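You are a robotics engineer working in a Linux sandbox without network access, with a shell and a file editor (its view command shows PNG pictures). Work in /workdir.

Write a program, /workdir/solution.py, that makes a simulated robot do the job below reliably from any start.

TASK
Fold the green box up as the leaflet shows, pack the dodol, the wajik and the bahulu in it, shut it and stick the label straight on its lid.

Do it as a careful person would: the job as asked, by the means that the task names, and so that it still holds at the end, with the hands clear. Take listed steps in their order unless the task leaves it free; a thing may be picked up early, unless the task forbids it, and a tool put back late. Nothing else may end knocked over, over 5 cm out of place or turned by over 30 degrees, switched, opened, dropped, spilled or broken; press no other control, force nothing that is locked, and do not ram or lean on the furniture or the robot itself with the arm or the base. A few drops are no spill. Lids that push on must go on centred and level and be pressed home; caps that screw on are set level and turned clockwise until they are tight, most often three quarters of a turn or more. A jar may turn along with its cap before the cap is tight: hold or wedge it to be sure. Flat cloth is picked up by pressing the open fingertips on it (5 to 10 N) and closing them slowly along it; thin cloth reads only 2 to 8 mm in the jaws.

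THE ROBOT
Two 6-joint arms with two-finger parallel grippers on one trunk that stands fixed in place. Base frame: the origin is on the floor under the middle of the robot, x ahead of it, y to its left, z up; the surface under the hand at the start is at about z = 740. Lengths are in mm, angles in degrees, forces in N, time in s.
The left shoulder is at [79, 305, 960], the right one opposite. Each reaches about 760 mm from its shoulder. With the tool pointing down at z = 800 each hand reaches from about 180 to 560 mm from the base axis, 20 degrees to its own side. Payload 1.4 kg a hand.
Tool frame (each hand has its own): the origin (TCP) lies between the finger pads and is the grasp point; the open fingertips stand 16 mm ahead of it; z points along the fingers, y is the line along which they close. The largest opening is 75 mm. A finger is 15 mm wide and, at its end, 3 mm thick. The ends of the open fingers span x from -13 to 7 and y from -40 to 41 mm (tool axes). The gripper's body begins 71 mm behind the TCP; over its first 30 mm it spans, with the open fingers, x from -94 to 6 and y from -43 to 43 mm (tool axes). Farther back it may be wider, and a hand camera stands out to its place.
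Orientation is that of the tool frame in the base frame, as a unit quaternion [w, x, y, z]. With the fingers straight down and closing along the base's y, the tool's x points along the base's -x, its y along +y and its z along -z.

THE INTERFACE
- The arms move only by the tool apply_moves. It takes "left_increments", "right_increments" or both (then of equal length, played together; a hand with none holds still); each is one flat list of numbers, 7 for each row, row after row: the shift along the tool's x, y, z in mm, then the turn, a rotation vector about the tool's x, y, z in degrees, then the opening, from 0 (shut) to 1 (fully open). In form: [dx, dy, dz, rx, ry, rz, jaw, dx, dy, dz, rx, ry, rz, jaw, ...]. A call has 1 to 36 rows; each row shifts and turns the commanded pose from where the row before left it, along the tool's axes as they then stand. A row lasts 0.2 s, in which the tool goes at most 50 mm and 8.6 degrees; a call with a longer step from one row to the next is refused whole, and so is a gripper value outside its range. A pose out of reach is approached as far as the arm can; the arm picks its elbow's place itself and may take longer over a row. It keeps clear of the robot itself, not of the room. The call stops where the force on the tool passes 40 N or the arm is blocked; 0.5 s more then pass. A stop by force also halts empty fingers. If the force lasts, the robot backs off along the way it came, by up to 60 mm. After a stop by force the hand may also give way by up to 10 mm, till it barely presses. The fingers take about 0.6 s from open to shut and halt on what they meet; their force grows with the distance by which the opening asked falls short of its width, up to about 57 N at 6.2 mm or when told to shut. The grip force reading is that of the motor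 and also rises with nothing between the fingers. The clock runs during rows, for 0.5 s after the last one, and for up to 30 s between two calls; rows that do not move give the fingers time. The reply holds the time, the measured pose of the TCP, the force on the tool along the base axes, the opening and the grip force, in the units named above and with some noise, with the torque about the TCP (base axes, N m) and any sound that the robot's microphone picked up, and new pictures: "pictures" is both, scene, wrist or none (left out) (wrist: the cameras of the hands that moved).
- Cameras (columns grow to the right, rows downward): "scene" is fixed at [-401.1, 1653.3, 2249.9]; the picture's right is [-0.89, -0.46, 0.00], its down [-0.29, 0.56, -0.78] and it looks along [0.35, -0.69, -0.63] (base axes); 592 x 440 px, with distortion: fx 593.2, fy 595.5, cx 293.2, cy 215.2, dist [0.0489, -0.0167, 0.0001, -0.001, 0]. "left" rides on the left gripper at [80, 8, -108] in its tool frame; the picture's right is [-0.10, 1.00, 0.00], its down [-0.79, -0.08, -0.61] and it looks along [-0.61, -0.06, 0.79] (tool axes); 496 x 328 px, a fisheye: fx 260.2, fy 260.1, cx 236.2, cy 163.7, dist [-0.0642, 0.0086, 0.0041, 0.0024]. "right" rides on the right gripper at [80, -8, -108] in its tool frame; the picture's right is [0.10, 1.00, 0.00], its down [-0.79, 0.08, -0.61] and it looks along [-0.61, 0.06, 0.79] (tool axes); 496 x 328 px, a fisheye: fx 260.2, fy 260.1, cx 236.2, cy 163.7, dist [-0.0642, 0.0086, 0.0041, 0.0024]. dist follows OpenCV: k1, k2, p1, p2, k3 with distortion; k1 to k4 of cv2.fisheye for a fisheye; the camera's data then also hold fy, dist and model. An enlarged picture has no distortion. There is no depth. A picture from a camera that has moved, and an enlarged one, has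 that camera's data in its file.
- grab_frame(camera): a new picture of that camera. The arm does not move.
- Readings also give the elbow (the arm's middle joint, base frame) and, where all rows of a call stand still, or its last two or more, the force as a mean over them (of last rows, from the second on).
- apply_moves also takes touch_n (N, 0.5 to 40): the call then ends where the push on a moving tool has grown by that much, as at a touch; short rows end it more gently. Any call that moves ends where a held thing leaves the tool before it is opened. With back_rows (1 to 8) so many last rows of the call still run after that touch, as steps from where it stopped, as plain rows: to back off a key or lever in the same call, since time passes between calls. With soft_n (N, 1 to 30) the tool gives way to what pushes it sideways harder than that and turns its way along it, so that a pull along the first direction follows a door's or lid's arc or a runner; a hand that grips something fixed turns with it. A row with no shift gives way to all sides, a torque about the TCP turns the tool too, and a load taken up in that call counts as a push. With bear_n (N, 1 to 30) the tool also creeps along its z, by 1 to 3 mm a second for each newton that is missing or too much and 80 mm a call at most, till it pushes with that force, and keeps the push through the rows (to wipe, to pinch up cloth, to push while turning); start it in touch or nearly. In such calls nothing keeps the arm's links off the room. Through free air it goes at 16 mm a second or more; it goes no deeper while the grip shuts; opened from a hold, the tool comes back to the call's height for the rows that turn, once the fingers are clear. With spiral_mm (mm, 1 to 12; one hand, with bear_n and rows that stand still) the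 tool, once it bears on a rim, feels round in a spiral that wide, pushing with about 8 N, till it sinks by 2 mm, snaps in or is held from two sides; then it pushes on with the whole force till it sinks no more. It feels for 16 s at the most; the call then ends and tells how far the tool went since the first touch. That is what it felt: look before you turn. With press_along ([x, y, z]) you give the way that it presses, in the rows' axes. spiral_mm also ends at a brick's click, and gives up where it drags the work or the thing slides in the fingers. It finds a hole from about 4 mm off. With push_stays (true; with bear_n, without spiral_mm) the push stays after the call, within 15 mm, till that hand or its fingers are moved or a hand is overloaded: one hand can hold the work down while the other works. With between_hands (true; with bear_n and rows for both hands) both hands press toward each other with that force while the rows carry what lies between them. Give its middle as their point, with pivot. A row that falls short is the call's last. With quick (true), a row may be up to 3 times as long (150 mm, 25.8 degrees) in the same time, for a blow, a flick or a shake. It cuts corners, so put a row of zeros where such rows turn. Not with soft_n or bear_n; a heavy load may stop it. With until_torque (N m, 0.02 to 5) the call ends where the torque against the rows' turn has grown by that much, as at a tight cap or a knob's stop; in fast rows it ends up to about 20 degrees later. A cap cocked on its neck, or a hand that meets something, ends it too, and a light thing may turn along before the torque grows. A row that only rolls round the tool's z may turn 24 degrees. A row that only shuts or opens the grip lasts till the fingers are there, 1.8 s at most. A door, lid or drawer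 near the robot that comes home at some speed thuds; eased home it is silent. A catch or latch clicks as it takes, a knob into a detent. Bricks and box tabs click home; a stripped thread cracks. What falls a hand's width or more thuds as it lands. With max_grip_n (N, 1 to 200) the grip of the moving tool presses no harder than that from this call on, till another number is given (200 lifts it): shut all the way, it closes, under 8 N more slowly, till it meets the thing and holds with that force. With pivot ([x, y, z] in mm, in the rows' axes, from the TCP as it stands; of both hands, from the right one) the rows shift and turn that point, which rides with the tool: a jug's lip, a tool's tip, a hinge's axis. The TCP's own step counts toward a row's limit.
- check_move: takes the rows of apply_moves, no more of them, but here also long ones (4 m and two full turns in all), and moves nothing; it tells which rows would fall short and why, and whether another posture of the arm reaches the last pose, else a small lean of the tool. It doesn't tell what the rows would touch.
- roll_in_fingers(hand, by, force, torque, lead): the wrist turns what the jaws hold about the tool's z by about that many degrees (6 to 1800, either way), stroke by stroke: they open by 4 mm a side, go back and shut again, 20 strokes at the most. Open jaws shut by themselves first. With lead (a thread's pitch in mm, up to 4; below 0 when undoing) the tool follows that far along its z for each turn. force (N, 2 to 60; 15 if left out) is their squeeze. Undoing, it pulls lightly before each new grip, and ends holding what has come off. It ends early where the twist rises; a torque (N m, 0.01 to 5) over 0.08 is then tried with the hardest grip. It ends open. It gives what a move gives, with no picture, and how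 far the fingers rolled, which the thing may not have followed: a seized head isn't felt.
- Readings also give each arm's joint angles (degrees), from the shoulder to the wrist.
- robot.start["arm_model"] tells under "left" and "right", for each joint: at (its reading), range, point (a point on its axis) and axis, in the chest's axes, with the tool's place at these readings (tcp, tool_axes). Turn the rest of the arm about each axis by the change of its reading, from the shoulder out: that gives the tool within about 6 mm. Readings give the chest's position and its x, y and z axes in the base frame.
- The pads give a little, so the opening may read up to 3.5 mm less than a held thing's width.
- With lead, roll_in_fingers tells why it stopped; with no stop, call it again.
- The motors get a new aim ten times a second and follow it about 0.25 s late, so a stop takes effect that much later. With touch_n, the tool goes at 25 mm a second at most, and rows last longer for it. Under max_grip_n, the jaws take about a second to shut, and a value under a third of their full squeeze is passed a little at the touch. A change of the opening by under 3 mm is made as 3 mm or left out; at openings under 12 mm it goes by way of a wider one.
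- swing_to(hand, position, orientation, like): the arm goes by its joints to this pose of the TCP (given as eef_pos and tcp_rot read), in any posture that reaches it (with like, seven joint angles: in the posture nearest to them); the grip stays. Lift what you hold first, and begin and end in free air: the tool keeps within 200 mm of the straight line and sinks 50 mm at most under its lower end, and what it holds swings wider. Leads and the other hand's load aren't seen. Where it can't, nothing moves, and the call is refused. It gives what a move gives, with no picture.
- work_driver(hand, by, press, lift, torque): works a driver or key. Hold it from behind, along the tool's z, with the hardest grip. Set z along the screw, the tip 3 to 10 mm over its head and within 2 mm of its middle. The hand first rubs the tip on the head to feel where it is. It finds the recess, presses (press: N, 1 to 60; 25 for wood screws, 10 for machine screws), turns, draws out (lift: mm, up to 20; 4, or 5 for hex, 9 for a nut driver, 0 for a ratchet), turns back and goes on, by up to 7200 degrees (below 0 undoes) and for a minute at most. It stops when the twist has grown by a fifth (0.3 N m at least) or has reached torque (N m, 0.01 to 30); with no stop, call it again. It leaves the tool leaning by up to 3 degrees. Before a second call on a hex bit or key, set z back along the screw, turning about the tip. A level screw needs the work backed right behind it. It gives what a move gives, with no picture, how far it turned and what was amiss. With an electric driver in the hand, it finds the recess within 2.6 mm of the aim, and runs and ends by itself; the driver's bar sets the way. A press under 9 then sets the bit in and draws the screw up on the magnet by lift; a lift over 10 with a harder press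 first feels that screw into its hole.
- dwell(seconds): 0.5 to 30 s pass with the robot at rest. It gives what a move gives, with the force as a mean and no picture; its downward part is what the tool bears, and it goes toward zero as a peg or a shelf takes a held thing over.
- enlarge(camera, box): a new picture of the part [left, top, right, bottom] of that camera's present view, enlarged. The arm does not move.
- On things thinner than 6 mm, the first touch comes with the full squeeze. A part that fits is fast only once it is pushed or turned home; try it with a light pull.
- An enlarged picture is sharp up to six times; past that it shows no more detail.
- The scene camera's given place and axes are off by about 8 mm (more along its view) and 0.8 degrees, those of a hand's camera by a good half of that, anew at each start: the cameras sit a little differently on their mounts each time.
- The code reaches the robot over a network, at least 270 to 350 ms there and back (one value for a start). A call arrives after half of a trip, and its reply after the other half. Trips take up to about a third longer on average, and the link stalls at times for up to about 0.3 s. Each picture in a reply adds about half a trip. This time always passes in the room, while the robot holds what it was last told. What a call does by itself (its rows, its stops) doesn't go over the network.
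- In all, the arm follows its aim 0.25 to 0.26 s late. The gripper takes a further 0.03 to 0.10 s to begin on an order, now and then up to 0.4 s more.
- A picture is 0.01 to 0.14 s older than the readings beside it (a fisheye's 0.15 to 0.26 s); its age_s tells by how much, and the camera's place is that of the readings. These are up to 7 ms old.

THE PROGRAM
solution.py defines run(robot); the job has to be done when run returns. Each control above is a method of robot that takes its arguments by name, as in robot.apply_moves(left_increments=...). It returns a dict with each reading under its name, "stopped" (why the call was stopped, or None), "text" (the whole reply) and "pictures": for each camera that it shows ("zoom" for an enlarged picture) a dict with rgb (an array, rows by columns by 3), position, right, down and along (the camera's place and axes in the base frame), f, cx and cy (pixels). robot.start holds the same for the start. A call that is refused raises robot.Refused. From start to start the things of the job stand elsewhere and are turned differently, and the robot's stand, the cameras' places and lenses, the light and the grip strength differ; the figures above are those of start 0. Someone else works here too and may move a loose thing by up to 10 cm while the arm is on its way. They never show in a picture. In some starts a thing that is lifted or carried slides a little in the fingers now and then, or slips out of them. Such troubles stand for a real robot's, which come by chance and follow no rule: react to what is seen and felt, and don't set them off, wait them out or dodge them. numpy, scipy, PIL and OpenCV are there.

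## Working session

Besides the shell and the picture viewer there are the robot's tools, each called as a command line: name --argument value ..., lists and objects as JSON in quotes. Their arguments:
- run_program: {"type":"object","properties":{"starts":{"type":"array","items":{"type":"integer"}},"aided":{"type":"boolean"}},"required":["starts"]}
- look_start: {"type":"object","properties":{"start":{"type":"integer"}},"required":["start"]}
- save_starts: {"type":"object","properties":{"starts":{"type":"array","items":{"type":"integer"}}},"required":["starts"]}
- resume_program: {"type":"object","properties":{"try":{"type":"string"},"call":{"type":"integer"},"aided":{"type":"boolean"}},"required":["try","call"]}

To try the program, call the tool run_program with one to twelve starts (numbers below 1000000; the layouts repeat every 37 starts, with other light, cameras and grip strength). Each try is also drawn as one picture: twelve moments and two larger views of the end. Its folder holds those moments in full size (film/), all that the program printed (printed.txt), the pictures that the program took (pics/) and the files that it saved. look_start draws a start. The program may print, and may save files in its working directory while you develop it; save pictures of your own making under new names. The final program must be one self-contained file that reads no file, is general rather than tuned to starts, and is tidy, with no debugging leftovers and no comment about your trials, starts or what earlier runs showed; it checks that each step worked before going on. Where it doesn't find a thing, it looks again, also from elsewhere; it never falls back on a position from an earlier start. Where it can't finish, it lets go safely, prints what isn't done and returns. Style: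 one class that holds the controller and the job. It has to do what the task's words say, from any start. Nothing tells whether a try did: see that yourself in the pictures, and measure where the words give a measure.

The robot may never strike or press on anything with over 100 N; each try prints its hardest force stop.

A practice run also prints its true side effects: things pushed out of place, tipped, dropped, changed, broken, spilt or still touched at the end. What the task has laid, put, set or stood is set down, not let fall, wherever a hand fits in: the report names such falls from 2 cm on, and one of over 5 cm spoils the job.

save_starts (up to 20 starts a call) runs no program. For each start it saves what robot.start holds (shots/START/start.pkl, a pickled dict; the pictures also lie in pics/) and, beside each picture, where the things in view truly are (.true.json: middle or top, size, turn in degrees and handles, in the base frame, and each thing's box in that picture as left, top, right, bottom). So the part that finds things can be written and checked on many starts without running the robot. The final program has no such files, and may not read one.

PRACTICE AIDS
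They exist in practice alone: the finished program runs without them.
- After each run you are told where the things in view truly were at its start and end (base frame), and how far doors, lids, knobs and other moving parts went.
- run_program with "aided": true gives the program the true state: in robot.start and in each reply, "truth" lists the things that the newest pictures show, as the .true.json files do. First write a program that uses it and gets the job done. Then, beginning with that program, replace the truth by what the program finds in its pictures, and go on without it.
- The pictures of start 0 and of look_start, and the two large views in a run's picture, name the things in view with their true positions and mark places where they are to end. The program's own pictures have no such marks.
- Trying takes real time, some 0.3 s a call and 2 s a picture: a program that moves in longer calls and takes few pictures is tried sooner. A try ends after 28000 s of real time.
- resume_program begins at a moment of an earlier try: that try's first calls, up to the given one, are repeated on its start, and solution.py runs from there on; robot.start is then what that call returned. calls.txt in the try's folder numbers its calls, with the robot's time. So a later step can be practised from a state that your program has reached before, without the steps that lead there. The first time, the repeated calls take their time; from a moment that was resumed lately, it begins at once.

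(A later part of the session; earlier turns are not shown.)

```bash
cd /workdir; python3 - <<'E'
import pickle,re
for s in (4,6,10,12,16,17,18,25,26):
    L=open(f'runs/040_start{s}/out.txt').read()
    i=L.rfind('=== push back by'); j=L.find('=== roll')
    o=[];last=None
    for l in L[i:j].split('\n'):
        m=re.match(r'=== (.*) by (\w+) t=(\d+)',l)
        if m: o.append('|'+''.join(w[0] for w in m[1].split()[:4])+m[3])
        m=re.search(r'^\[\d+\] (\w+).* bw=([\d.]+).*?( fw=([\d.]+))',l)
        if m and (m[2],m[4])!=last: last=(m[2],m[4]); o.append(f'{m[1][0]}{float(m[2]):.0f}/{float(m[4]):.0f}')
    print(s,' '.join(o))
E
```

```text
4 |pb364 o137/83 l83/83 |plbe419 o76/83 l75/83 |plfe470 l75/81 |plfe523 |sbf578 p75/91 l72/84 |prbe606 |prfe655 |flif702 |rl728
6 |pb397 o139/83 l85/83 |prbe446 |prfe499 |sbf552 p82/90 l76/83 |plbe582 o75/83 l75/83 |plfe628 |flif674 |rl696
10 |pb473 o138/84 l86/84 |plbe527 |plfe582 o77/84 l77/80 |sbf629 p77/90 l77/84 |prbe660 |sbf708 p81/91 l79/84 |prfe742 |prfe791 |prfe831 |flif873 |rl897
12 |pb392 o138/83 l82/83 |sbf499 p79/90 l74/84 |plbe531 l71/84 |plfe580 o71/76 |prbe634 o70/76 l69/76 |prfe686 o69/74 l69/74 |flif726 |rl749 |sbf785 p70/90 l69/84
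16 |pb597 o139/85 l87/85 |plbe655 o109/85 l101/85 |plbe709 o80/85 l77/85 |plfe758 |plfe787 |plfe824 |sbf852 |plfe879 |plfe908 |plfe929 |sbf958 p77/90 l75/85 |plfe999 l75/85 |plfe1051 |sbf1098 p76/91 l76/85 |prbe1123 |prfe1174 |flif1212 |rl1238
17 |pb587 o138/84 l104/84 |sbf652 p85/90 l78/84 |prbe684 |prfe740 |sbf789 p77/90 l74/84 |plbe820 |plfe865 |plfe908 o75/82 |flif951 l75/78 |rl973
18 |pb401 o138/85 l84/85 |plbe459 |plfe512 o75/83 l75/81 |sbf567 p75/91 l72/85 |prbe601 o72/85 l70/85 |prfe645 o70/82 l70/79 |flif695 p70/79 |rl717
25 |pb509 o137/84 l83/84 |sbf565 p81/90 |plbe602 |plfe647 |plfe696 |prbe744 o72/75 l72/74 |prfe791 o72/82 l72/77 |flif843 |rl862 |sbf902 l72/84
26 |pb479 o138/82 l88/82 |prbe534 |prbe569 |prbe606 o80/82 l78/82 |prfe658 o78/74 |sbf708 p78/90 l76/82 |plbe740 |plfe787 |flif841 p78/77 o78/77 |rl869
```

```bash
cd /workdir; cat why.py; for s in 12 20; do grep -B1 -m1 "=== push back by" runs/040_start$s/out.txt | cut -c1-120; done; sed -n '/def slabs/,/def route/p' src/15_room.py
```

```text
exec(open('/workdir/ckl.py').read())
import builtins
P=builtins.print
def why(p, steps):
    P('box',p.box_places[-1],'edge %.0f'%p.table_edge,{k:round(v) for k,v in p.angles.items() if abs(v)>4}, p.failures)
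    for r,s in steps:
        blk={}
        for h in HANDS:
            v=s.gaps[h].argmax()
            g={n:min(p.gap(p.hand_balls(h,s.goals[v,k],s.jaws[v,k]),{n:sl[n]},s.touch) for k,sl in enumerate(s.slabs) if n in sl) for n in set().union(*s.slabs)}
            blk[h[0]]={n:round(float(x)) for n,x in g.items() if x<3}
        P(' ',r,s.title,'ok',[(s.gaps[h]>0).sum().item() for h in HANDS],blk,'here',[len(p.variants(s,h,p.box,0,12)) for h in HANDS],
          'holders',[(p.holders(s).gaps[h]>0).sum().item() for h in HANDS] if s.held else '', 'arr',bool(p.arrange(s,p.box)))
    grips=[(s.title,[len(p.variants(s,h,p.box,0,30)) for h in HANDS]) for s in p.handles()]; P('  grips',grips)
    places,far,before=p.slide_map(); ok=np.isfinite(far); P('  map',len(places),ok.sum())
def firstno(run):
    k=0
    for l in open(f'/workdir/runs/{run}/out.txt'):
        if l.startswith('steps'): k=int(l.split()[1])
        if 'no step can' in l: yield k,
def grab(p,f):
    got=[]; p.advance=lambda steps,move=False: got.extend(steps); f(); del p.advance; return got
steps 9 fold
=== push back by left t=392.4 cost -58 along [-3.1 -3.1 -9. ] box [457.8  21.2  -3. ] 
steps 10 fold
=== push back by left t=366.2 cost -45 along [ 4.4 -4.4 -7.9] box [341.1  62.6 -50.2] 
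    def slabs(self, angles=None, place=np.eye(4)):
        """The panels that stand off the table and the sweets in the box, as slabs (pose, low corner, high corner)."""
        return {**{name: (place @ fold, np.r_[panel.outline.min(0), 0] + 18 * Y * ("wing" in name),
                           np.r_[panel.outline.max(0), 2 * HALF_CARD])
                   for (name, panel), fold in zip(self.panels.items(), self.folded(angles).values())
                   if (panel.outline @ fold[2, :2]).max() + fold[2, 3] > 8},
                **{name: block(place @ spot, SWEET) for name, spot in self.packed.items()}}

    def box_slabs(self):
        return self.slabs(place=self.box) if self.box_places else {}

    def gap(self, centres, slabs, touch=()):
        """What balls have to spare from slabs. The fingers may come nearer, and may touch some."""
        is_finger = np.arange(centres.shape[-2]) < len(self.fingers)
        spare, gaps = self.radii[:len(is_finger)] + np.where(is_finger, 2, 7), np.full(centres.shape[:-2], 99.0)
        for name, (place, low, high) in slabs.items():
            first = len(self.fingers) if name in touch else 0
            distance = box_distance(carry(inv(place), centres[..., first:, :]), low, high)
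            gaps = np.minimum(gaps, (distance - spare[first:]).min(-1))
        return gaps

    def room(self, body, touch=()):
        """What an arm has to spare from the robot's trunk and mast, its own shoulder, the table and the things that stand about."""
        true, count = body[..., 1, :, :], len(self.fingers)
        trunk = (box_distance(body[..., self.rim, :], *PLATE) - self.radii[self.rim]).min(-1) - (25, 8)
        above = true[..., 2] - self.radii - TABLE
        table = np.minimum(above[..., count:].min(-1) - 7, np.where(above[..., :count].min(-1) < -4, -9, 99))
        hand, (elbow, shoulder) = self.rim[:-9], np.moveaxis(body[..., 0, -2:, None, :], -3, 0)
        offs, along = body[..., 0, hand, :] - shoulder, unit(elbow - shoulder)
        own = norm(offs - along * np.maximum(dot(offs, along), 0)[..., None]) - self.radii[hand] - 62
        return np.min([trunk.min(-1), table, own.min(-1), true[..., 0].min(-1, where=abs(true[..., 1]) < 90, initial=200) - 95,
                       self.gap(true, self.obstacles, touch)], 0)

    def apart(self, one, other):
        """What two arms have to spare from each other."""
        p, q, radii = one[..., self.rim, :], other[..., self.rim, :], self.radii[self.rim]
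        square = dot(p, p)[..., None] + dot(q, q)[..., None, :] - 2 * p @ np.swapaxes(q, -1, -2)
        return ((np.sqrt(np.maximum(square, 0)) - radii - radii[:, None]).min((-1, -2)) - (29, 12)).min(-1)

    def between(self, a, start, end, step=38):
        """Rows of joint angles that lead evenly from one posture to another."""
        poses = self.chain(a, np.linspace(start, end, 9))[0]
        steps = six(inv(poses[:-1]) @ poses[1:])
        count = int(8 * max(norm(steps[:, 3:]).max() / step, norm(steps[:, :3]).max() / 8)) + 1
        return np.linspace(start, end, count + 1)[1:]

    def route(self, h, goal, jaw):
```

```bash
cd /workdir; cat ckl.py; cat > t1.py <<'E'
exec(open('/workdir/why.py').read())
for run,k in (('040_start12',9),('040_start20',10),('040_start4',9)):
    p=ck(run,k); steps=grab(p,p.fold_tray)
    job=next(filter(None,(p.arrange(s,p.box) for r,s in sorted(steps,key=lambda s:s[0]))),None)
    if not job: P('none'); continue
    hd=job.holder; g=hd.step.goals[hd.index,1]; P(run,job.step.title,job.hand,round(job.cost),'holder',g[:3,3].round(),g[:3,2].round(2),'jaw',hd.step.jaws[hd.index,0],'tuck',round(p.angles['tuck']))
    body=carry(inv(p.box),hd.body[1,1])
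    for a in (85,95,104,114,125,132,138,146):
        sl=p.slabs({'back':a}); P('  ',a,{n:round(float(p.gap(body,{n:sl[n]}))) for n in sl if p.gap(body,{n:sl[n]})<12})
E
python3 t1.py
```

```text
import sys,glob
_a=sys.argv; sys.argv=_a[:1]
exec(open('/workdir/dry.py').read().split("if __name__")[0]); sys.argv=_a
def ck(run,k):
    global p
    state,start,truth,n=pickle.load(open(glob.glob(f'/workdir/runs/{run}/ck{k}_call*.pkl')[0],'rb'))
    p=Dry.__new__(Dry); p.__dict__.update(state); p.robot=SimpleNamespace(start=start); p.log=[]; p.clock=0; p.ok=False; p.n=0; p.skip=None; p.truth=truth
    return p
040_start12 push back left -58 holder [-154.    0.    2.] [ 0. -0. -1.] jaw 0.0 tuck 4
   85 {'left inner': 5, 'left wing': 7}
   95 {'left inner': 5, 'left wing': 8}
   104 {'left inner': 5, 'left wing': 7}
   114 {'left inner': 5, 'left wing': 7}
   125 {'left back ear': 12, 'left inner': 5, 'left wing': 12}
   132 {'left back ear': 11, 'left inner': 5}
   138 {'left back ear': 10, 'left inner': 5}
   146 {'left back ear': 9, 'left inner': 5}
040_start20 push back left -45 holder [154. -16.   2.] [-0.  0. -1.] jaw 0.0 tuck 6
   85 {'right inner': 5, 'right wing': 7}
   95 {'right inner': 5, 'right wing': 7}
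   104 {'right inner': 5, 'right wing': 8}
   114 {'right inner': 5, 'right wing': 7}
   125 {'right inner': 5, 'right wing': 7}
   132 {'right back ear': 12, 'right inner': 5}
   138 {'right back ear': 12, 'right inner': 5}
   146 {'right back ear': 11, 'right inner': 5}
040_start4 lift the lid right -47 holder [-122.  -17.    1.] [ 1.  0. -1.] jaw 0.0 tuck 22
   85 {'left inner': 8}
   95 {'left inner': 8}
   104 {'left inner': 8}
   114 {'left inner': 8, 'left wing': 10}
   125 {'left back ear': 12, 'left inner': 8, 'left wing': -2}
   132 {'left back ear': 7, 'left inner': 8, 'left wing': -7}
   138 {'left back ear': 5, 'left inner': 8, 'left wing': -2}
   146 {'left back ear': 0, 'left inner': 8, 'left wing': -6}
```

```bash
cd /workdir; cat runs/040_*/out.txt | grep STOPPED | sed -E 's/row [0-9]+/row N/; s/at [0-9]+ N/at X N/; s/[0-9]+(\.[0-9]+)? (mm|deg)/X \2/g; s/(left|right)/H/g' | sort | uniq -c | sort -rn | cut -c1-260 | head -12; sed -n '/def route/,$p' src/15_room.py
```

```text
     91    STOPPED stopped in row N (H hand): the held thing H the tool; the commanded pose is now the measured one
     51    STOPPED stopped in row N (H hand): the arm was blocked (hand on something outside); the commanded pose is now the measured one
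     12    STOPPED stopped in row N (H hand): the arm was blocked; the commanded pose is now the measured one
     10    STOPPED stopped in row N (H hand): the force on the tool passed its limit at X N (the readings are from after the stop); the commanded pose is now the measured one
      8    STOPPED H hand out of reach, approached as far as the arm can row N (row 1: the arm would meet the other arm; short by X mm and X degrees)
      5    STOPPED H hand out of reach, approached as far as the arm can row N (row 6: the arm would meet the robot's body; short by X mm and X degrees)
      3    STOPPED stopped (H hand): the force on the tool passed its limit at X N (the readings are from after the stop); the commanded pose is now the measured one
      3    STOPPED H hand out of reach, approached as far as the arm can row N (row 3: the arm would meet the other arm; short by X mm and X degrees)
      2    STOPPED H hand out of reach, approached as far as the arm can row N (row 2: the arm would meet the other arm; short by X mm and X degrees)
      1    STOPPED H hand out of reach, approached as far as the arm can row N (row 8: the arm would meet the other arm; short by X mm and X degrees)
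      1    STOPPED H hand out of reach, approached as far as the arm can row N (row 5: the arm would meet the other arm; short by X mm and X degrees)
      1    STOPPED H hand out of reach, approached as far as the arm can row N (row 5: joint 4 at its end (1 is at the shoulder); short by X mm and X degrees)
    def route(self, h, goal, jaw):
        """Rows of joint angles that take a hand to a pose through free air, or None."""
        a, other = self.arms[h], self.stance(OTHER[h])
        slabs = self.box_slabs()
        end = self.motor_angles(h, goal)[0]

        def room(q):
            body = self.body(h, np.stack([q, q], 1), np.array([jaw, a.jaw]))
            true = body[..., 1, :, :]
            return np.min([self.room(body), self.apart(body, other), self.gap(true, slabs) - a.load,
                           true[..., 2].min(-1) - TABLE - 12 - a.load], (0, 2))

        def tries():
            for ups in (0, 0), (0, 50), (50, 0), (50, 50), (50, 120), (120, 50), (120, 120), (200, 200):
                yield [shift(0, 0, up) @ p for p, up in zip((a.goal, goal), ups) if up]
            for height in 170, 220, 255, 290:
                yield [shift(0, 0, max(TABLE + height - p[2, 3], 10)) @ p for p in (a.goal, goal)]
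            for back in 40, 90:
                yield [a.goal @ shift(0, 0, -back), goal @ shift(0, 0, -back)]
            for _ in range(150):
                ends = [[p @ shift(0, 0, -self.random.uniform(20, 110)), shift(0, 0, self.random.uniform(20, 70)) @ p][self.random.integers(2)]
                        for p in (a.goal, goal)]
                vias = shift(self.random.normal(0, 55, 3) + self.random.normal(0, 45, (2, 3)) + (0, 40 * SIDE[h], 70)) @ ends
                yield [p for p in (ends[0], *vias, ends[1]) if self.random.random() < 0.7]

        first, last = room(np.array([a.q, end]))
        best, best_spare = None, -99
        for k, vias in enumerate(tries()):
            stops, spare = self.motor_angles(h, np.array([*vias, goal]))
            if spare[:-1].min(initial=9) < 0:
                continue
            path = np.vstack([self.between(a, p, q, 19) for p, q in zip([a.q, *stops], stops)])
            count = np.arange(len(path))
            spare = (room(path) - np.min([first + count * 1.5, last + count[::-1] * 1.5, 13.5 + 0 * count], 0)).min()
            if spare > best_spare:
                best, best_spare = stops, spare
            if best_spare > -1.5 - k / 13:
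                return np.vstack([self.between(a, p, q) for p, q in zip([a.q, *best], best)])
        return None

    def travel(self, h, goal, jaw=None):
        a = self.arms[h]
        jaw = a.jaw if jaw is None else jaw
        path = self.route(h, goal, jaw)
        if path is None and self.park(h):
            path = self.route(h, goal, jaw)
        if path is None:
            raise Snag(f"the {h} hand has no free way")
        self.follow(h, path, goal, jaw)

    def follow(self, h, path, goal, jaw):
        a = self.arms[h]
        if a.adrift:
            self.anchor(h)
        a.goal, a.jaw, a.effort, a.push, orders = goal, jaw, np.zeros(7), np.zeros(6), []
        for q in path:
            a.q, a.sense = q, np.clip(a.sense + (q - a.q) / 0.25, -1, 1)
            orders.append(self.order(a))
        self.send({h: orders})

    def park(self, h):
        """Takes a hand to its own side of the table, if there is a way. Tells whether it went."""
        a, goal = self.arms[h], pose(aimed(-Z, (-1, -0.3 * SIDE[h], 0)), (260, 420 * SIDE[h], 930))
        path = self.route(h, goal, a.jaw) if norm(a.goal[:3, 3] - goal[:3, 3]) > 40 else None
        if path is not None:
            self.follow(h, path, goal, a.jaw)
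        return path is not None

    def reach(self, h, goal, jaw=None, body=None):
        """Brings a hand to a pose, with the other one out of the way of it and of its work."""
        jaw = self.arms[h].jaw if jaw is None else jaw
        body = self.body(h, self.motor_angles(h, goal)[0], jaw) if body is None else body
        if self.apart(body, self.stance(OTHER[h])).min() < 25 or self.route(h, goal, jaw) is None:
            self.park(OTHER[h])
        self.travel(h, goal, jaw)
```

```bash
cd /workdir; for f in runs/040_*/out.txt; do awk -v f=$f '/^===/{t=$0; p="begin"} /^\[[0-9]+\] /{p=$2} /look/{if(p=="begin")p="looked"} /STOPPED.*out of reach/{sub(/.*approached as far as the arm can/,""); print substr(f,10,7), substr(t,5,48), "after", p, $0}' $f; done | cut -c1-175; grep -c "no free way" runs/040_*/out.txt | tr '\n' ' ' | sed 's#runs/040_start##g; s#/out.txt##g'; cat runs/040_*/out.txt | grep '^SNAG' | sed -E 's/row [0-9]+.*//; s/(left|right)/H/g' | sort | uniq -c | sort -rn | cut -c1-120
```

```text
start10 raise right by right t=1507.3 cost -60 along [ 0 after over  row 1 (row 1: the arm would meet the other arm; short by 19.0 mm and 4.0 degrees)
start10 raise right by right t=1507.3 cost -60 along [ 0 after over  row 5 (row 5: joint 4 at its end (1 is at the shoulder); short by 8.0 mm and 0.0 degrees)
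start16 lever left inner by right t=383.9 cost -18 along after near  row 6 (row 6: the arm would meet the robot's body; short by 13.0 mm and 2.0 degrees)
start16 lever left inner by right t=401.0 cost -20 along after near  row 6 (row 6: the arm would meet the robot's body; short by 9.0 mm and 2.0 degrees)
start16 lever left inner by right t=415.9 cost -22 along after near  row 6 (row 6: the arm would meet the robot's body; short by 6.0 mm and 1.0 degrees)
start16 lever left inner by right t=448.6 cost -23 along after near  row 6 (row 6: the arm would meet the robot's body; short by 12.0 mm and 2.0 degrees)
start16 lever left inner by right t=465.6 cost -25 along after near  row 6 (row 6: the arm would meet the robot's body; short by 11.0 mm and 2.0 degrees)
start16 push left front ear by left t=758.2 cost -54 alo after looked  row 4 (row 4: the arm would meet the other arm; short by 4.0 mm and 3.0 degrees)
start16 push left front ear by left t=758.2 cost -54 alo after looked  row 1 (row 1: the arm would meet the other arm; short by 11.0 mm and 1.0 degrees)
start16 push left front ear by left t=787.6 cost -55 alo after looked  row 5 (row 5: the arm would meet the other arm; short by 13.0 mm and 5.0 degrees)
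start16 push left front ear by left t=787.6 cost -55 alo after looked  row 2 (row 2: the arm would meet the other arm; short by 4.0 mm and 0.0 degrees)
start16 push left front ear by left t=824.7 cost -55 alo after looked  row 17 (row 17: the arm would meet the other arm; short by 31.0 mm and 1.0 degrees)
start16 push left front ear by left t=824.7 cost -55 alo after looked  row 2 (row 2: the arm would meet the other arm; short by 10.0 mm and 0.0 degrees)
start16 slide by front by right t=852.9 cost -33 along [ after begin  row 1 (row 1: the arm would meet the other arm; short by 42.0 mm and 1.0 degrees)
start16 slide by front by right t=852.9 cost -33 along [ after begin  row 2 (row 2: the arm would meet the robot's body; short by 8.0 mm and 2.0 degrees)
start16 slide by front by right t=852.9 cost -33 along [ after begin  row 1 (row 1: the arm can't take that pose from this posture; short by 10.0 mm and 0.0 degrees)
start16 slide by front by right t=852.9 cost -33 along [ after begin  row 1 (row 1: the arm would meet the robot's body; short by 19.0 mm and 6.0 degrees)
start16 push left front ear by left t=879.7 cost -54 alo after looked  row 3 (row 3: the arm would meet the other arm; short by 5.0 mm and 0.0 degrees)
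start16 push left front ear by left t=908.6 cost -57 alo after begin  row 1 (row 1: the arm would meet the other arm; short by 25.0 mm and 2.0 degrees)
start16 push left front ear by left t=908.6 cost -57 alo after begin  row 1 (row 1: the arm would meet the other arm; short by 31.0 mm and 1.0 degrees)
start16 push left front ear by left t=929.6 cost -57 alo after looked  row 8 (row 8: the arm would meet the other arm; short by 5.0 mm and 1.0 degrees)
start16 push left front ear by left t=929.6 cost -57 alo after looked  row 1 (row 1: the arm would meet the other arm; short by 16.0 mm and 1.0 degrees)
start17 lift the lid by left t=379.9 cost -43 along [ 4. after pinch  row 26 (row 26: the arm would meet the other arm; short by 9.0 mm and 1.0 degrees)
start25 slide by front by right t=1778.8 cost -30 along  after leave  row 19 (row 19: the arm would meet the other arm; short by 28.0 mm and 7.0 degrees)
start25 shut the lid by left t=1820.0 cost -20 along [-4 after begin  row 15 (row 15: the arm would meet the other arm; short by 36.0 mm and 0.0 degrees)
start25 shut the lid by left t=1820.0 cost -20 along [-4 after begin  row 4 (row 4: joint 4 at its end (1 is at the shoulder); short by 38.0 mm and 1.0 degrees)
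start25 shut the lid by left t=1832.5 cost -20 along [-4 after begin  row 3 (row 3: the arm would meet the other arm; short by 4.0 mm and 0.0 degrees)
start25 shut the lid by left t=1832.5 cost -20 along [-4 after begin  row 2 (row 2: joint 4 at its end (1 is at the shoulder); short by 33.0 mm and 0.0 degrees)
start26 lift the lid by right t=396.1 cost -33 along [-6 after pinch  row 33 (row 33: the arm would meet the other arm; short by 8.0 mm and 1.0 degrees)
start26 lift the lid by right t=396.1 cost -33 along [-6 after pinch  row 1 (row 1: the arm would meet the other arm; short by 31.0 mm and 5.0 degrees)
start26 lift the lid by right t=396.1 cost -33 along [-6 after pinch  row 4 (row 4: the arm would meet the robot's body; short by 4.0 mm and 0.0 degrees)
start26 push right back ear by right t=569.1 cost -45 al after over  row 1 (row 1: the arm would meet the other arm; short by 10.0 mm and 2.0 degrees)
start26 push right back ear by right t=569.1 cost -45 al after over  row 3 (row 3: the arm would meet the other arm; short by 4.0 mm and 0.0 degrees)
1:0 10:0 11:0 12:0 16:0 17:0 18:0 20:0 25:0 26:0 4:0 6:2     102 SNAG no step can be done with the box where it is
     18 SNAG the arm stopped: H hand out of reach, approached as far as the arm can
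      7 SNAG the arm stopped: stopped in 
      3 SNAG the box is not as it was
      2 SNAG the wajik is not in the fingers
      2 SNAG the H hand has no free way
      1 SNAG the flap is not in the fingers
      1 SNAG the dodol is not in the fingers
```

```bash
cd /workdir; head -30 runs/040_start11/out.txt | cut -c1-170 | tail -12; tail -5 runs/040_start11/out.txt | cut -c1-150; ls runs/040_start11 runs/040_start11/pics | tr '\n' ' ' | cut -c1-900
```

```text
  look right [36] hits 198 0.85 misfit 1 place [ 365.6  140.4 -170.7]   0.1s
  look right [38] hits 295 0.87 misfit 2 place [ 365.4  140.2 -170.7]   0.2s
Traceback (most recent call last):
  File "solution.py", line 2610, in run
    try: experiment(p)
         ~~~~~~~~~~^^^
  File "solution.py", line 2699, in experiment
    if not first: start_up(p); checkpoint(p, 0)
                  ~~~~~~~~^^^
  File "solution.py", line 2655, in start_up
    p.get_bearings(); t = p.robot.truth['green box']; p.offset = p.box @ inv(planar(*t['centre'][:2], t['yaw']))
    ~~~~~~~~~~~~~~^^
  File "solution.py", line 1238, in seek_label
    raise Snag("the label can't be found")
<run_path>.Snag: the label can't be found

runs/040_start11: calls.txt film film.png log.pkl out.txt pics printed.txt solution.py  runs/040_start11/pics: 000_left.json 000_left.png 000_right.json 000_right.png 000_scene.json 000_scene.png 004_left.json 004_left.png 006_left.json 006_left.png 009_left.json 009_left.png 011_left.json 011_left.png 014_left.json 014_left.png 016_left.json 016_left.png 019_left.json 019_left.png 022_left.json 022_left.png 025_left.json 025_left.png 029_right.json 029_right.png 032_right.json 032_right.png 034_right.json 034_right.png 037_right.json 037_right.png 039_right.json 039_right.png 042_right.json 042_right.png 045_right.json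 045_right.png 047_right.json 047_right.png 050_right.json 050_right.png 052_right.json 052_right.png 055_right.json 055_right.png 057_right.json 057_right.png 060_right.json 060_right.png 062_right.json 062_right.png 064_right.json 064_right.png 067_right.json 067_right.p
```

```bash
cd /workdir; python3 mont.py v/a.png 3 0.8 runs/040_start11/pics/{000_right,052_right,055_right,057_right,060_right,062_right}.png; ls runs/040_start11/pics | tail -2; python3 -c "
import json
for t in json.load(open('shots/11/pics/000_scene.true.json')):
    if 'green' not in t['name']: print(t)
" | cut -c1-200; cat runs/040_start11/printed.txt | head
```

```text
097_right.json
097_right.pngTraceback (most recent call last):
  File "<string>", line 4, in <module>
    if 'green' not in t['name']: print(t)
                      ~^^^^^^^^
TypeError: string indices must be integers, not 'str'
```

View /workdir/v/a.png

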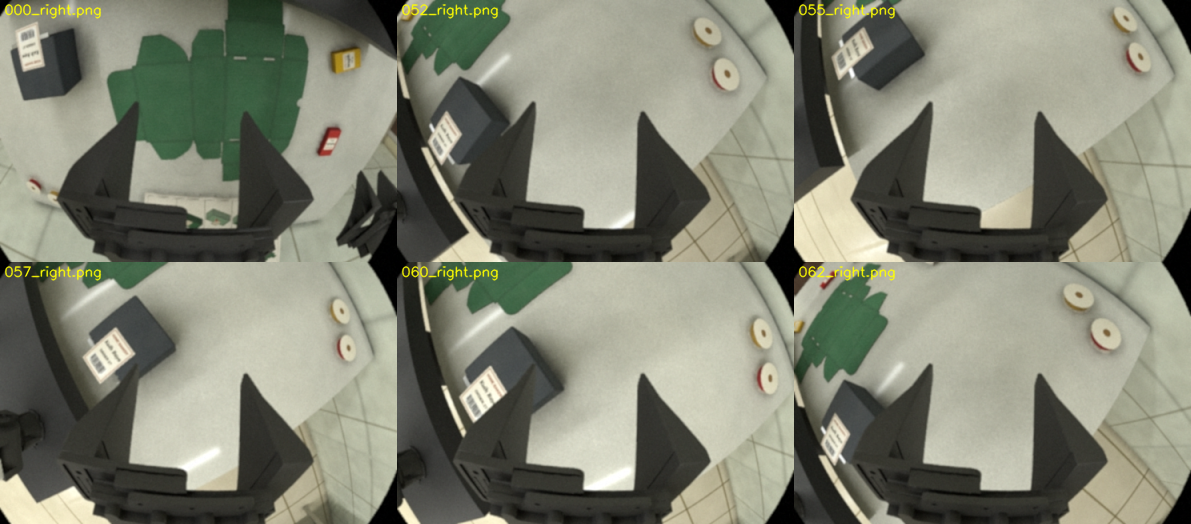

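```bash
cd /workdir; grep -l "spot_label\|note_label" *.py; sed -n '/def prepare/,/def build_blank/p' src/20_vision.py | head -50; grep -n "def eye" -A8 src/20_vision.py; f=$(grep -l "spot_label\|note_label" an*.py | tail -1); cat $f | head -30; python3 -c "
import json
d=json.load(open('shots/11/pics/000_scene.true.json')); print(d.keys())
for t in d['things']:
    if 'green' not in t['name']: print(t)
" | cut -c1-200
```

```text
solution.py
t6.py
    def prepare(self, h, camera):
        """A picture with what the fitting needs: where the arms are in it, and the part that they leave free."""
        rgb = cv2.GaussianBlur(camera["rgb"].astype(np.float32), (0, 0), 0.6)
        view = SimpleNamespace(hand=h, camera=camera, rgb=rgb, green=rgb[..., 1] - rgb[..., 0], light=rgb.mean(2),
                               q=self.joints(h), free=np.ones(rgb.shape[:2], np.uint8))
        view.balls = carry(inv(self.eye(view)), np.vstack([self.true_balls(k, self.joints(k), self.width(k)) for k in HANDS]))
        for centre, radius, pixel in zip(view.balls, np.tile(self.radii, 2), project(camera, view.balls)):
            if norm(centre) > 40 and centre[2] > 0:
                size = camera["f"] * np.arcsin(min(0.99, (radius + 3) / norm(centre))) + 3
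                cv2.circle(view.free, tuple(pixel.astype(int)), int(size), 0, -1)
        (red, green, blue), free = np.moveaxis(rgb, -1, 0), view.free > 0
        view.card = (green > 1.25 * red + 4) & (green > 1.08 * blue + 3) & free
        view.bare = (rgb.min(2) > 0.8 * rgb.max(2)) & (view.light > 0.5 * np.percentile(view.light, 90)) & free
        view.rays = rays(camera, np.stack(choices(range(2, rgb.shape[0], 5), range(2, rgb.shape[1], 5))[::-1], -1))
        return view

    def eye(self, view, learnt=None):
        """The true pose of the camera that took a view."""
        a = self.arms[view.hand]
        learnt = a.learnt if learnt is None else learnt
        return self.true_pose(a, view.q, learnt) @ a.mount @ motion(learnt[12:18])

    def find_edges(self, view, eye, angles, reach):
        """Looks across each visible edge of the model for the edge in the picture."""
        points, outward, up, usable, poses = self.edge_points(eye[:3, 3], angles)
        local = inv(eye)
        pixels = project(view.camera, carry(local, points))
        height, width = view.light.shape
        usable &= (abs(pixels - (width / 2, height / 2)) < (width / 2 - 4, height / 2 - 4)).all(1)
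        usable &= unit(carry(local, points))[:, 2] > 0.55
        index = np.flatnonzero(usable)
        index = index[~self.hidden(eye[:3, 3], points[index], poses, (carry(eye, view.balls), np.tile(self.radii, 2)))]
        points, outward, pixels = points[index], outward[index], pixels[index]
        across = unit(project(view.camera, carry(local, points + np.cross(up[index], outward))) - pixels)[:, ::-1] * (1, -1)
        across *= np.sign(dot(project(view.camera, carry(local, points + outward)) - pixels, across))[:, None]
        offsets = np.arange(-reach - 3.5, reach + 3.6, 0.5)
        line = pixels[:, None] + across[:, None] * offsets[:, None]
        green, light = sample(view.green, line), sample(view.light, line)
        inside, beyond = green[:, :-10], green[:, 10:]
        is_green = inside > 0.17 * light[:, :-10] + 3
        colour = (green[:, 3:-7] - green[:, 7:-3]) / np.maximum(inside, 8)
        shade = abs(light[:, 3:-7] - light[:, 7:-3]) / (light[:, :-10] + light[:, 10:] + 10) * 2
        on_green = (beyond > 0.17 * light[:, 10:] + 3) & (np.minimum(green[:, 7:-3], green[:, 8:-2]) > 0.15 * light[:, 7:-3])
        found, strength = peak(is_green * np.where(on_green, np.minimum(shade * 1.5, shade * 0.3 + 0.2), colour),
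                               offsets[5:-5], reach)
        return SimpleNamespace(index=index, points=points, across=across, target=pixels + across * found[:, None],
                               off=found, strength=strength, poses=poses)

    def stray(self, view, eye, angles):
        """How much card a view shows outside the model's silhouette, and how much bare table inside it."""
110:    def eye(self, view, learnt=None):
111-        """The true pose of the camera that took a view."""
112-        a = self.arms[view.hand]
113-        learnt = a.learnt if learnt is None else learnt
114-        return self.true_pose(a, view.q, learnt) @ a.mount @ motion(learnt[12:18])
115-
116-    def find_edges(self, view, eye, angles, reach):
117-        """Looks across each visible edge of the model for the edge in the picture."""
118-        points, outward, up, usable, poses = self.edge_points(eye[:3, 3], angles)
dict_keys(['time_s', 'things'])
{'name': 'dodol', 'centre': [607.0, 324.0, 749.0], 'size': [46.0, 85.0, 18.0], 'yaw': 45.0, 'tilt': 0, 'foot_top_z': [740.0, 758.0], 'box': [314, 183, 342, 199]}
{'name': 'wajik', 'centre': [220.0, 339.0, 749.0], 'size': [46.0, 85.0, 18.0], 'yaw': -152.0, 'tilt': 0, 'foot_top_z': [740.0, 758.0], 'box': [208, 200, 222, 218]}
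{'name': 'bahulu', 'centre': [440.0, 397.0, 749.0], 'size': [46.0, 85.0, 18.0], 'yaw': -84.0, 'tilt': 0, 'foot_top_z': [740.0, 758.0], 'box': [263, 187, 269, 197]}
{'name': 'label', 'centre': [254.0, -271.0, 815.0], 'size': [60.0, 80.0, 0.0], 'yaw': -84.0, 'tilt': 0, 'foot_top_z': [815.0, 816.0], 'box': [276, 299, 316, 325]}
```

```bash
cd /workdir; cat t6.py | head -40; cat runs/040_start11/pics/057_right.json | head -c 900; python3 - <<'E'
import pickle
d=pickle.load(open('runs/040_start11/log.pkl','rb')); print([v['n'] for v in d['views']])
E
grep -h "^edge" runs/040_*/out.txt | cut -c1-30 | tr '\n' ' '
```

```text
from vw import *
for s in (9,8,19,25,22,21,58,23):
    p,V=load(f'runs/025_start{s}'); p.table_edge={9:144,22:224,21:189,58:189,8:193,19:223}.get(s,200); L=truth_pose(p,'label',815); out=[]; T=0; good=0
    fs=sorted(glob.glob(f'runs/025_start{s}/pics/*_right.png')+glob.glob(f'runs/025_start{s}/pics/*_left.png'))[:44]
    for f in fs:
        v=pic(p,f); p.things={}; t=time.time(); far=p.note_label(v); T+=time.time()-t
        px=project(v.camera,carry(inv(p.eye(v))@L,[(-40,-5,0),(40,-5,0),(40,50,0),(-40,50,0)])); vis=(sample(np.float32(v.free),px,0)>.9).all()
        if far<999: d=inv(L)@p.things['label'][1]; good+=1; (norm(d[:2,3]-(4,2))>far/50 or abs(heading(d))>2) and out.append('%s:%d(%.0f,%.0f,%.1f)'%(os.path.basename(f)[:3],far,*d[:2,3],heading(d)))
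        elif vis and norm(p.eye(v)[:3,3]-L[:3,3])<600: out.append('%s:MISS%d'%(os.path.basename(f)[:5],norm(p.eye(v)[:3,3]-L[:3,3])))
    print(s,good,'%.2fs'%(T/len(fs)),*out)
{"position": [345.1, -364.9, 1145.2], "right": [0.8583, -0.5104, 0.0521], "down": [-0.513, -0.8508, 0.1146], "along": [-0.0142, -0.1251, -0.9921], "f": 260.2, "cx": 236.2, "cy": 163.7, "fy": 260.1, "dist": [-0.0642, 0.0086, 0.0041, 0.0024], "model": "fisheye", "age_s": 0.202}[0, 0, 3, 5, 7, 9, 11, 13, 15, 17, 19, 22, 24, 26, 28, 30, 32, 34, 36, 38]
edge 156.31200944425106 offset edge 176.6903186872118 offset  edge 236.29137807835406 offset edge 290 offset [ 9.2 -4.9] 0. edge 172 offset [-9.1  0.8] -0 edge 284 offset [ 3.4 -4.9] -0 edge 177.5174613162347 offset  edge 219.31160666920073 offset edge 276 offset [-4.6  1.2] -0 edge 183.8264729855639 offset  edge 123.55101648811578 offset 
```

```bash
cd /workdir; cat vw.py; cat > t1.py <<'E'
from vw import *
p,V=load('runs/040_start11'); L=truth_pose(p,'label',815)
views=[pic(p,f) for f in sorted(glob.glob('runs/040_start11/pics/0[0-4]*_[lr]*.png'))]
print('edge',p.find_table_edge(views), L[:3,3])
for e in (150,200,230):
  p.table_edge=e
  for n in (0,57,55,60):
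    v=pic(p,f'runs/040_start11/pics/{n:03d}_right.png'); p.things={}; print(e,n,p.note_label(v))
E
python3 t1.py
```

```text
"""helpers for offline work on logged views"""
import pickle,glob,re,sys,time,json,os
exec(''.join(open(f).read() for f in sorted(glob.glob('/workdir/src/[0-8]*.py'))))
np.set_printoptions(precision=1,suppress=True,linewidth=200)
TN=lambda n:'green box '+{'front':'front wall','back':'back wall','tuck':'tuck flap'}.get(n,n.replace('inner','inner wall').replace('outer','outer wall').replace('top','wall top').replace('wing','lid wing'))
def load(run):
    L=pickle.load(open(run+'/log.pkl','rb')); p=Packer(SimpleNamespace(start=L['start'])); V=L['views']; p.final=L['learnt']
    for h in HANDS:
        p.arms[h].learnt=L['learnt'][h]
        c=np.vstack([v['camera']['rgb'][::6,::6].reshape(-1,3) for v in V[:20] if v['h']==h]).astype(float); p.arms[h].white=np.median(c[c.min(1)>np.percentile(c.min(1),60)],0)
    v=V[min(19,len(V)-1)]; p.box_places=list(v['box']); t=v['truth']['green box']; p.offset=p.box@inv(planar(*t['centre'][:2],t['yaw'])); p.T={}
    for w in V[::-1]: p.T.update(w['truth'])
    p.reply=v['reply']; p.table_edge=150
    return p,V
def setup(p,v,final=None):
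    for h in HANDS: p.arms[h].learnt=(final or v['learnt'])[h]
    p.reply=v['reply']; view=p.prepare(v['h'],v['camera']); view.q=v['q']
    p.angles=dict(v['angles']); p.unsure=dict(v['unsure']); p.box_places=list(v['box']); return view
def pic(p,f,jaw=75):
    """a view from a saved picture; the other arm is taken as parked"""
    h=re.search('(left|right).png',f)[1]; c=json.load(open(f[:-3]+'json')); c=c.get('camera',c) if isinstance(c.get('camera'),dict) else c
    c={**p.robot.start['pictures'][h],**{k:c[k] for k in ('position','right','down','along')},'rgb':cv2.imread(f)[...,::-1].copy()}
    p.reply=dict(p.reply)
    for k,T in ((h,camera_pose(c)@inv(p.arms[h].mount)),(OTHER[h],pose(aimed(-Z,(-1,-.3*SIDE[OTHER[h]],0)),(260,420*SIDE[OTHER[h]],930)))):
        T=T@shift(0,0,-TIP); p.reply[k+'_eef_pos']=T[:3,3]; p.reply[k+'_tcp_rot']=Rotation.from_matrix(T[:3,:3]).as_quat()[[3,0,1,2]]; p.reply[k+'_grip_width']=jaw
    v=p.prepare(h,c); v.file=f; return v
def truth_pose(p,name,z=TABLE): t=p.T[name]; return p.offset@planar(*t['centre'][:2],t['yaw'],z)
def rectify(p,view,P,half=100,k=2):
    g=np.stack(np.meshgrid(np.arange(-half,half,1/k),np.arange(half,-half,-1/k),[0]),-1)[:,:,0]; px=project(view.camera,carry(inv(p.eye(view))@P,g)).astype(np.float32)
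    return cv2.remap(view.camera['rgb'],px[...,0],px[...,1],cv2.INTER_CUBIC)
def true_angles(p,v): return {n:v['truth'].get(TN(n),{}).get('now',0.) for n in list(p.panels)[1:]}
def draw(p,view,eye,angles,k=2):
    im=cv2.resize(view.camera['rgb'],None,fx=k,fy=k,interpolation=cv2.INTER_CUBIC)
    if eye is not None:
        e=p.find_edges(view,eye,angles,2); px=project(view.camera,carry(inv(eye),e.points))
        for u,s,o in zip(px,e.strength,e.off): cv2.circle(im,tuple(((u+.5)*k).astype(int)),1,(255,255,0) if s>.14 and abs(o)<1.3 else (255,0,0),-1)
    return im
def save(name,ims,cols):
    ims=ims+[0*ims[0]]*(-len(ims)%cols); cv2.imwrite(f'/workdir/v/{name}.png',np.vstack([np.hstack(ims[i:i+cols]) for i in range(0,len(ims),cols)])[...,::-1])
edge 261.8228514358265 [ 252.7 -271.2  815. ]
150 0 390.065238827849
150 57 999
150 55 999
150 60 999
200 0 390.12471156985464
200 57 999
200 55 999
200 60 999
230 0 394.753969192866
230 57 999
230 55 999
230 60 999
```

```bash
cd /workdir; cat > t1.py <<'E'
from vw import *
import inspect as I
src=open('src/25_things.py').read(); a=src.index('    def find_table_edge'); f=src[a:].replace('    def find_table_edge','def fte',1).replace('\n    ','\n')
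f=f.replace("votes = np.convolve","seen = np.convolve(seen, np.ones(5)/5, 'same'); votes = np.convolve").replace("return xs[13 + votes.argmax()] if votes.max() > 40 else xs[0] - 50","return xs[13 + votes.argmax()], votes.max(), xs[0]-50, xs[9+np.flatnonzero(seen>8).max(initial=0)]")
f=f.replace("    for view in views:","    seen=0\n    for view in views:").replace("        coloured =","        seen=seen+run.sum(0)\n        coloured =")
exec(f)
done=set()
for r in sorted(glob.glob('runs/04*')+glob.glob('runs/02[58]*'))[::-1]:
    s=int(r.split('start')[1])
    try: p,V=load(r)
    except Exception as e: continue
    if s in done or len(V)<18: continue
    done.add(s); views=[setup(p,v,p.final) for v in V[:20]]; p.angles=dict.fromkeys(p.angles,0.)
    T=json.load(open(f'shots/{s%37}/pics/000_scene.true.json'))['things']
    lo=min(carry(planar(*t['centre'][:2],t['yaw']),np.transpose(choices((-23,23),(-42,42),[0])))[:,0].min() for t in T if t['name'] in SWEETS)
    print(s,np.round(fte(p,views)),'sweet',round(lo),'blank',round(carry(p.box,p.edges.points)[:,0].min()),[(t['name'][:7],round(t['centre'][0])) for t in T if t['name'][:3] in ('lea','lab')])
E
python3 t1.py
```

```text
6 [123.  65. 155. 121.] sweet 181 blank 91 [('label', 304)]
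4 [ 186. 1003.  274.  106.] sweet 199 blank 210 [('label', 532)]
26 [ 276. 2311.  330.  106.] sweet 369 blank 312 [('label', 627)]
25 [ 219. 1268.  315.  105.] sweet 353 blank 251 [('label', 441)]
20 [ 178. 1084.  270.  106.] sweet 340 blank 206 [('label', 430), ('label f', 469)]
18 [284. 980. 330. 106.] sweet 412 blank 287 [('label', 489), ('label f', 527)]
17 [ 172. 1244.  330.  106.] sweet 267 blank 228 [('label', 388)]
16 [ 290. 1134.  330.  106.] sweet 286 blank 275 [('label', 558)]
12 [237. 324. 285. 105.] sweet 390 blank 117 [('label', 564)]
11 [262.  70. 260. 106.] sweet 180 blank 129 [('label', 254)]
10 [177. 407. 209. 105.] sweet 178 blank 113 [('label', 324)]
1 [176.  24. 156. 104.] sweet 344 blank 94 [('label', 340)]
9 [144. 100. 262. 106.] sweet 234 blank 199 [('label', 361)]
7 [173. 944. 327. 105.] sweet 213 blank 194 [('label', 509)]
5 [176. 948. 330. 106.] sweet 184 blank 224 [('label', 351)]
3 [287. 341. 315. 105.] sweet 352 blank 163 [('label', 432), ('label f', 467)]
24 [186. 699. 330. 106.] sweet 200 blank 215 [('label', 439)]
21 [189. 846. 253. 105.] sweet 253 blank 189 [('label', 482)]
2 [179. 620. 267. 105.] sweet 254 blank 201 [('label', 506)]
15 [278. 881. 330. 106.] sweet 350 blank 267 [('label', 536)]
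13 [230. 244. 308. 106.] sweet 356 blank 188 [('label', 435)]
0 [176. 768. 250. 106.] sweet 236 blank 159 [('label', 366)]
8 [193. 789. 285. 121.] sweet 220 blank 221 [('label', 525)]
58 [ 189. 1012.  253.  105.] sweet 253 blank 189 [('label', 482)]
23 [229. 716. 305. 105.] sweet 349 blank 243 [('label', 500)]
22 [221. 324. 247. 105.] sweet 257 blank 184 [('label', 579)]
19 [223. 586. 251. 105.] sweet 374 blank 188 [('label', 550)]
```

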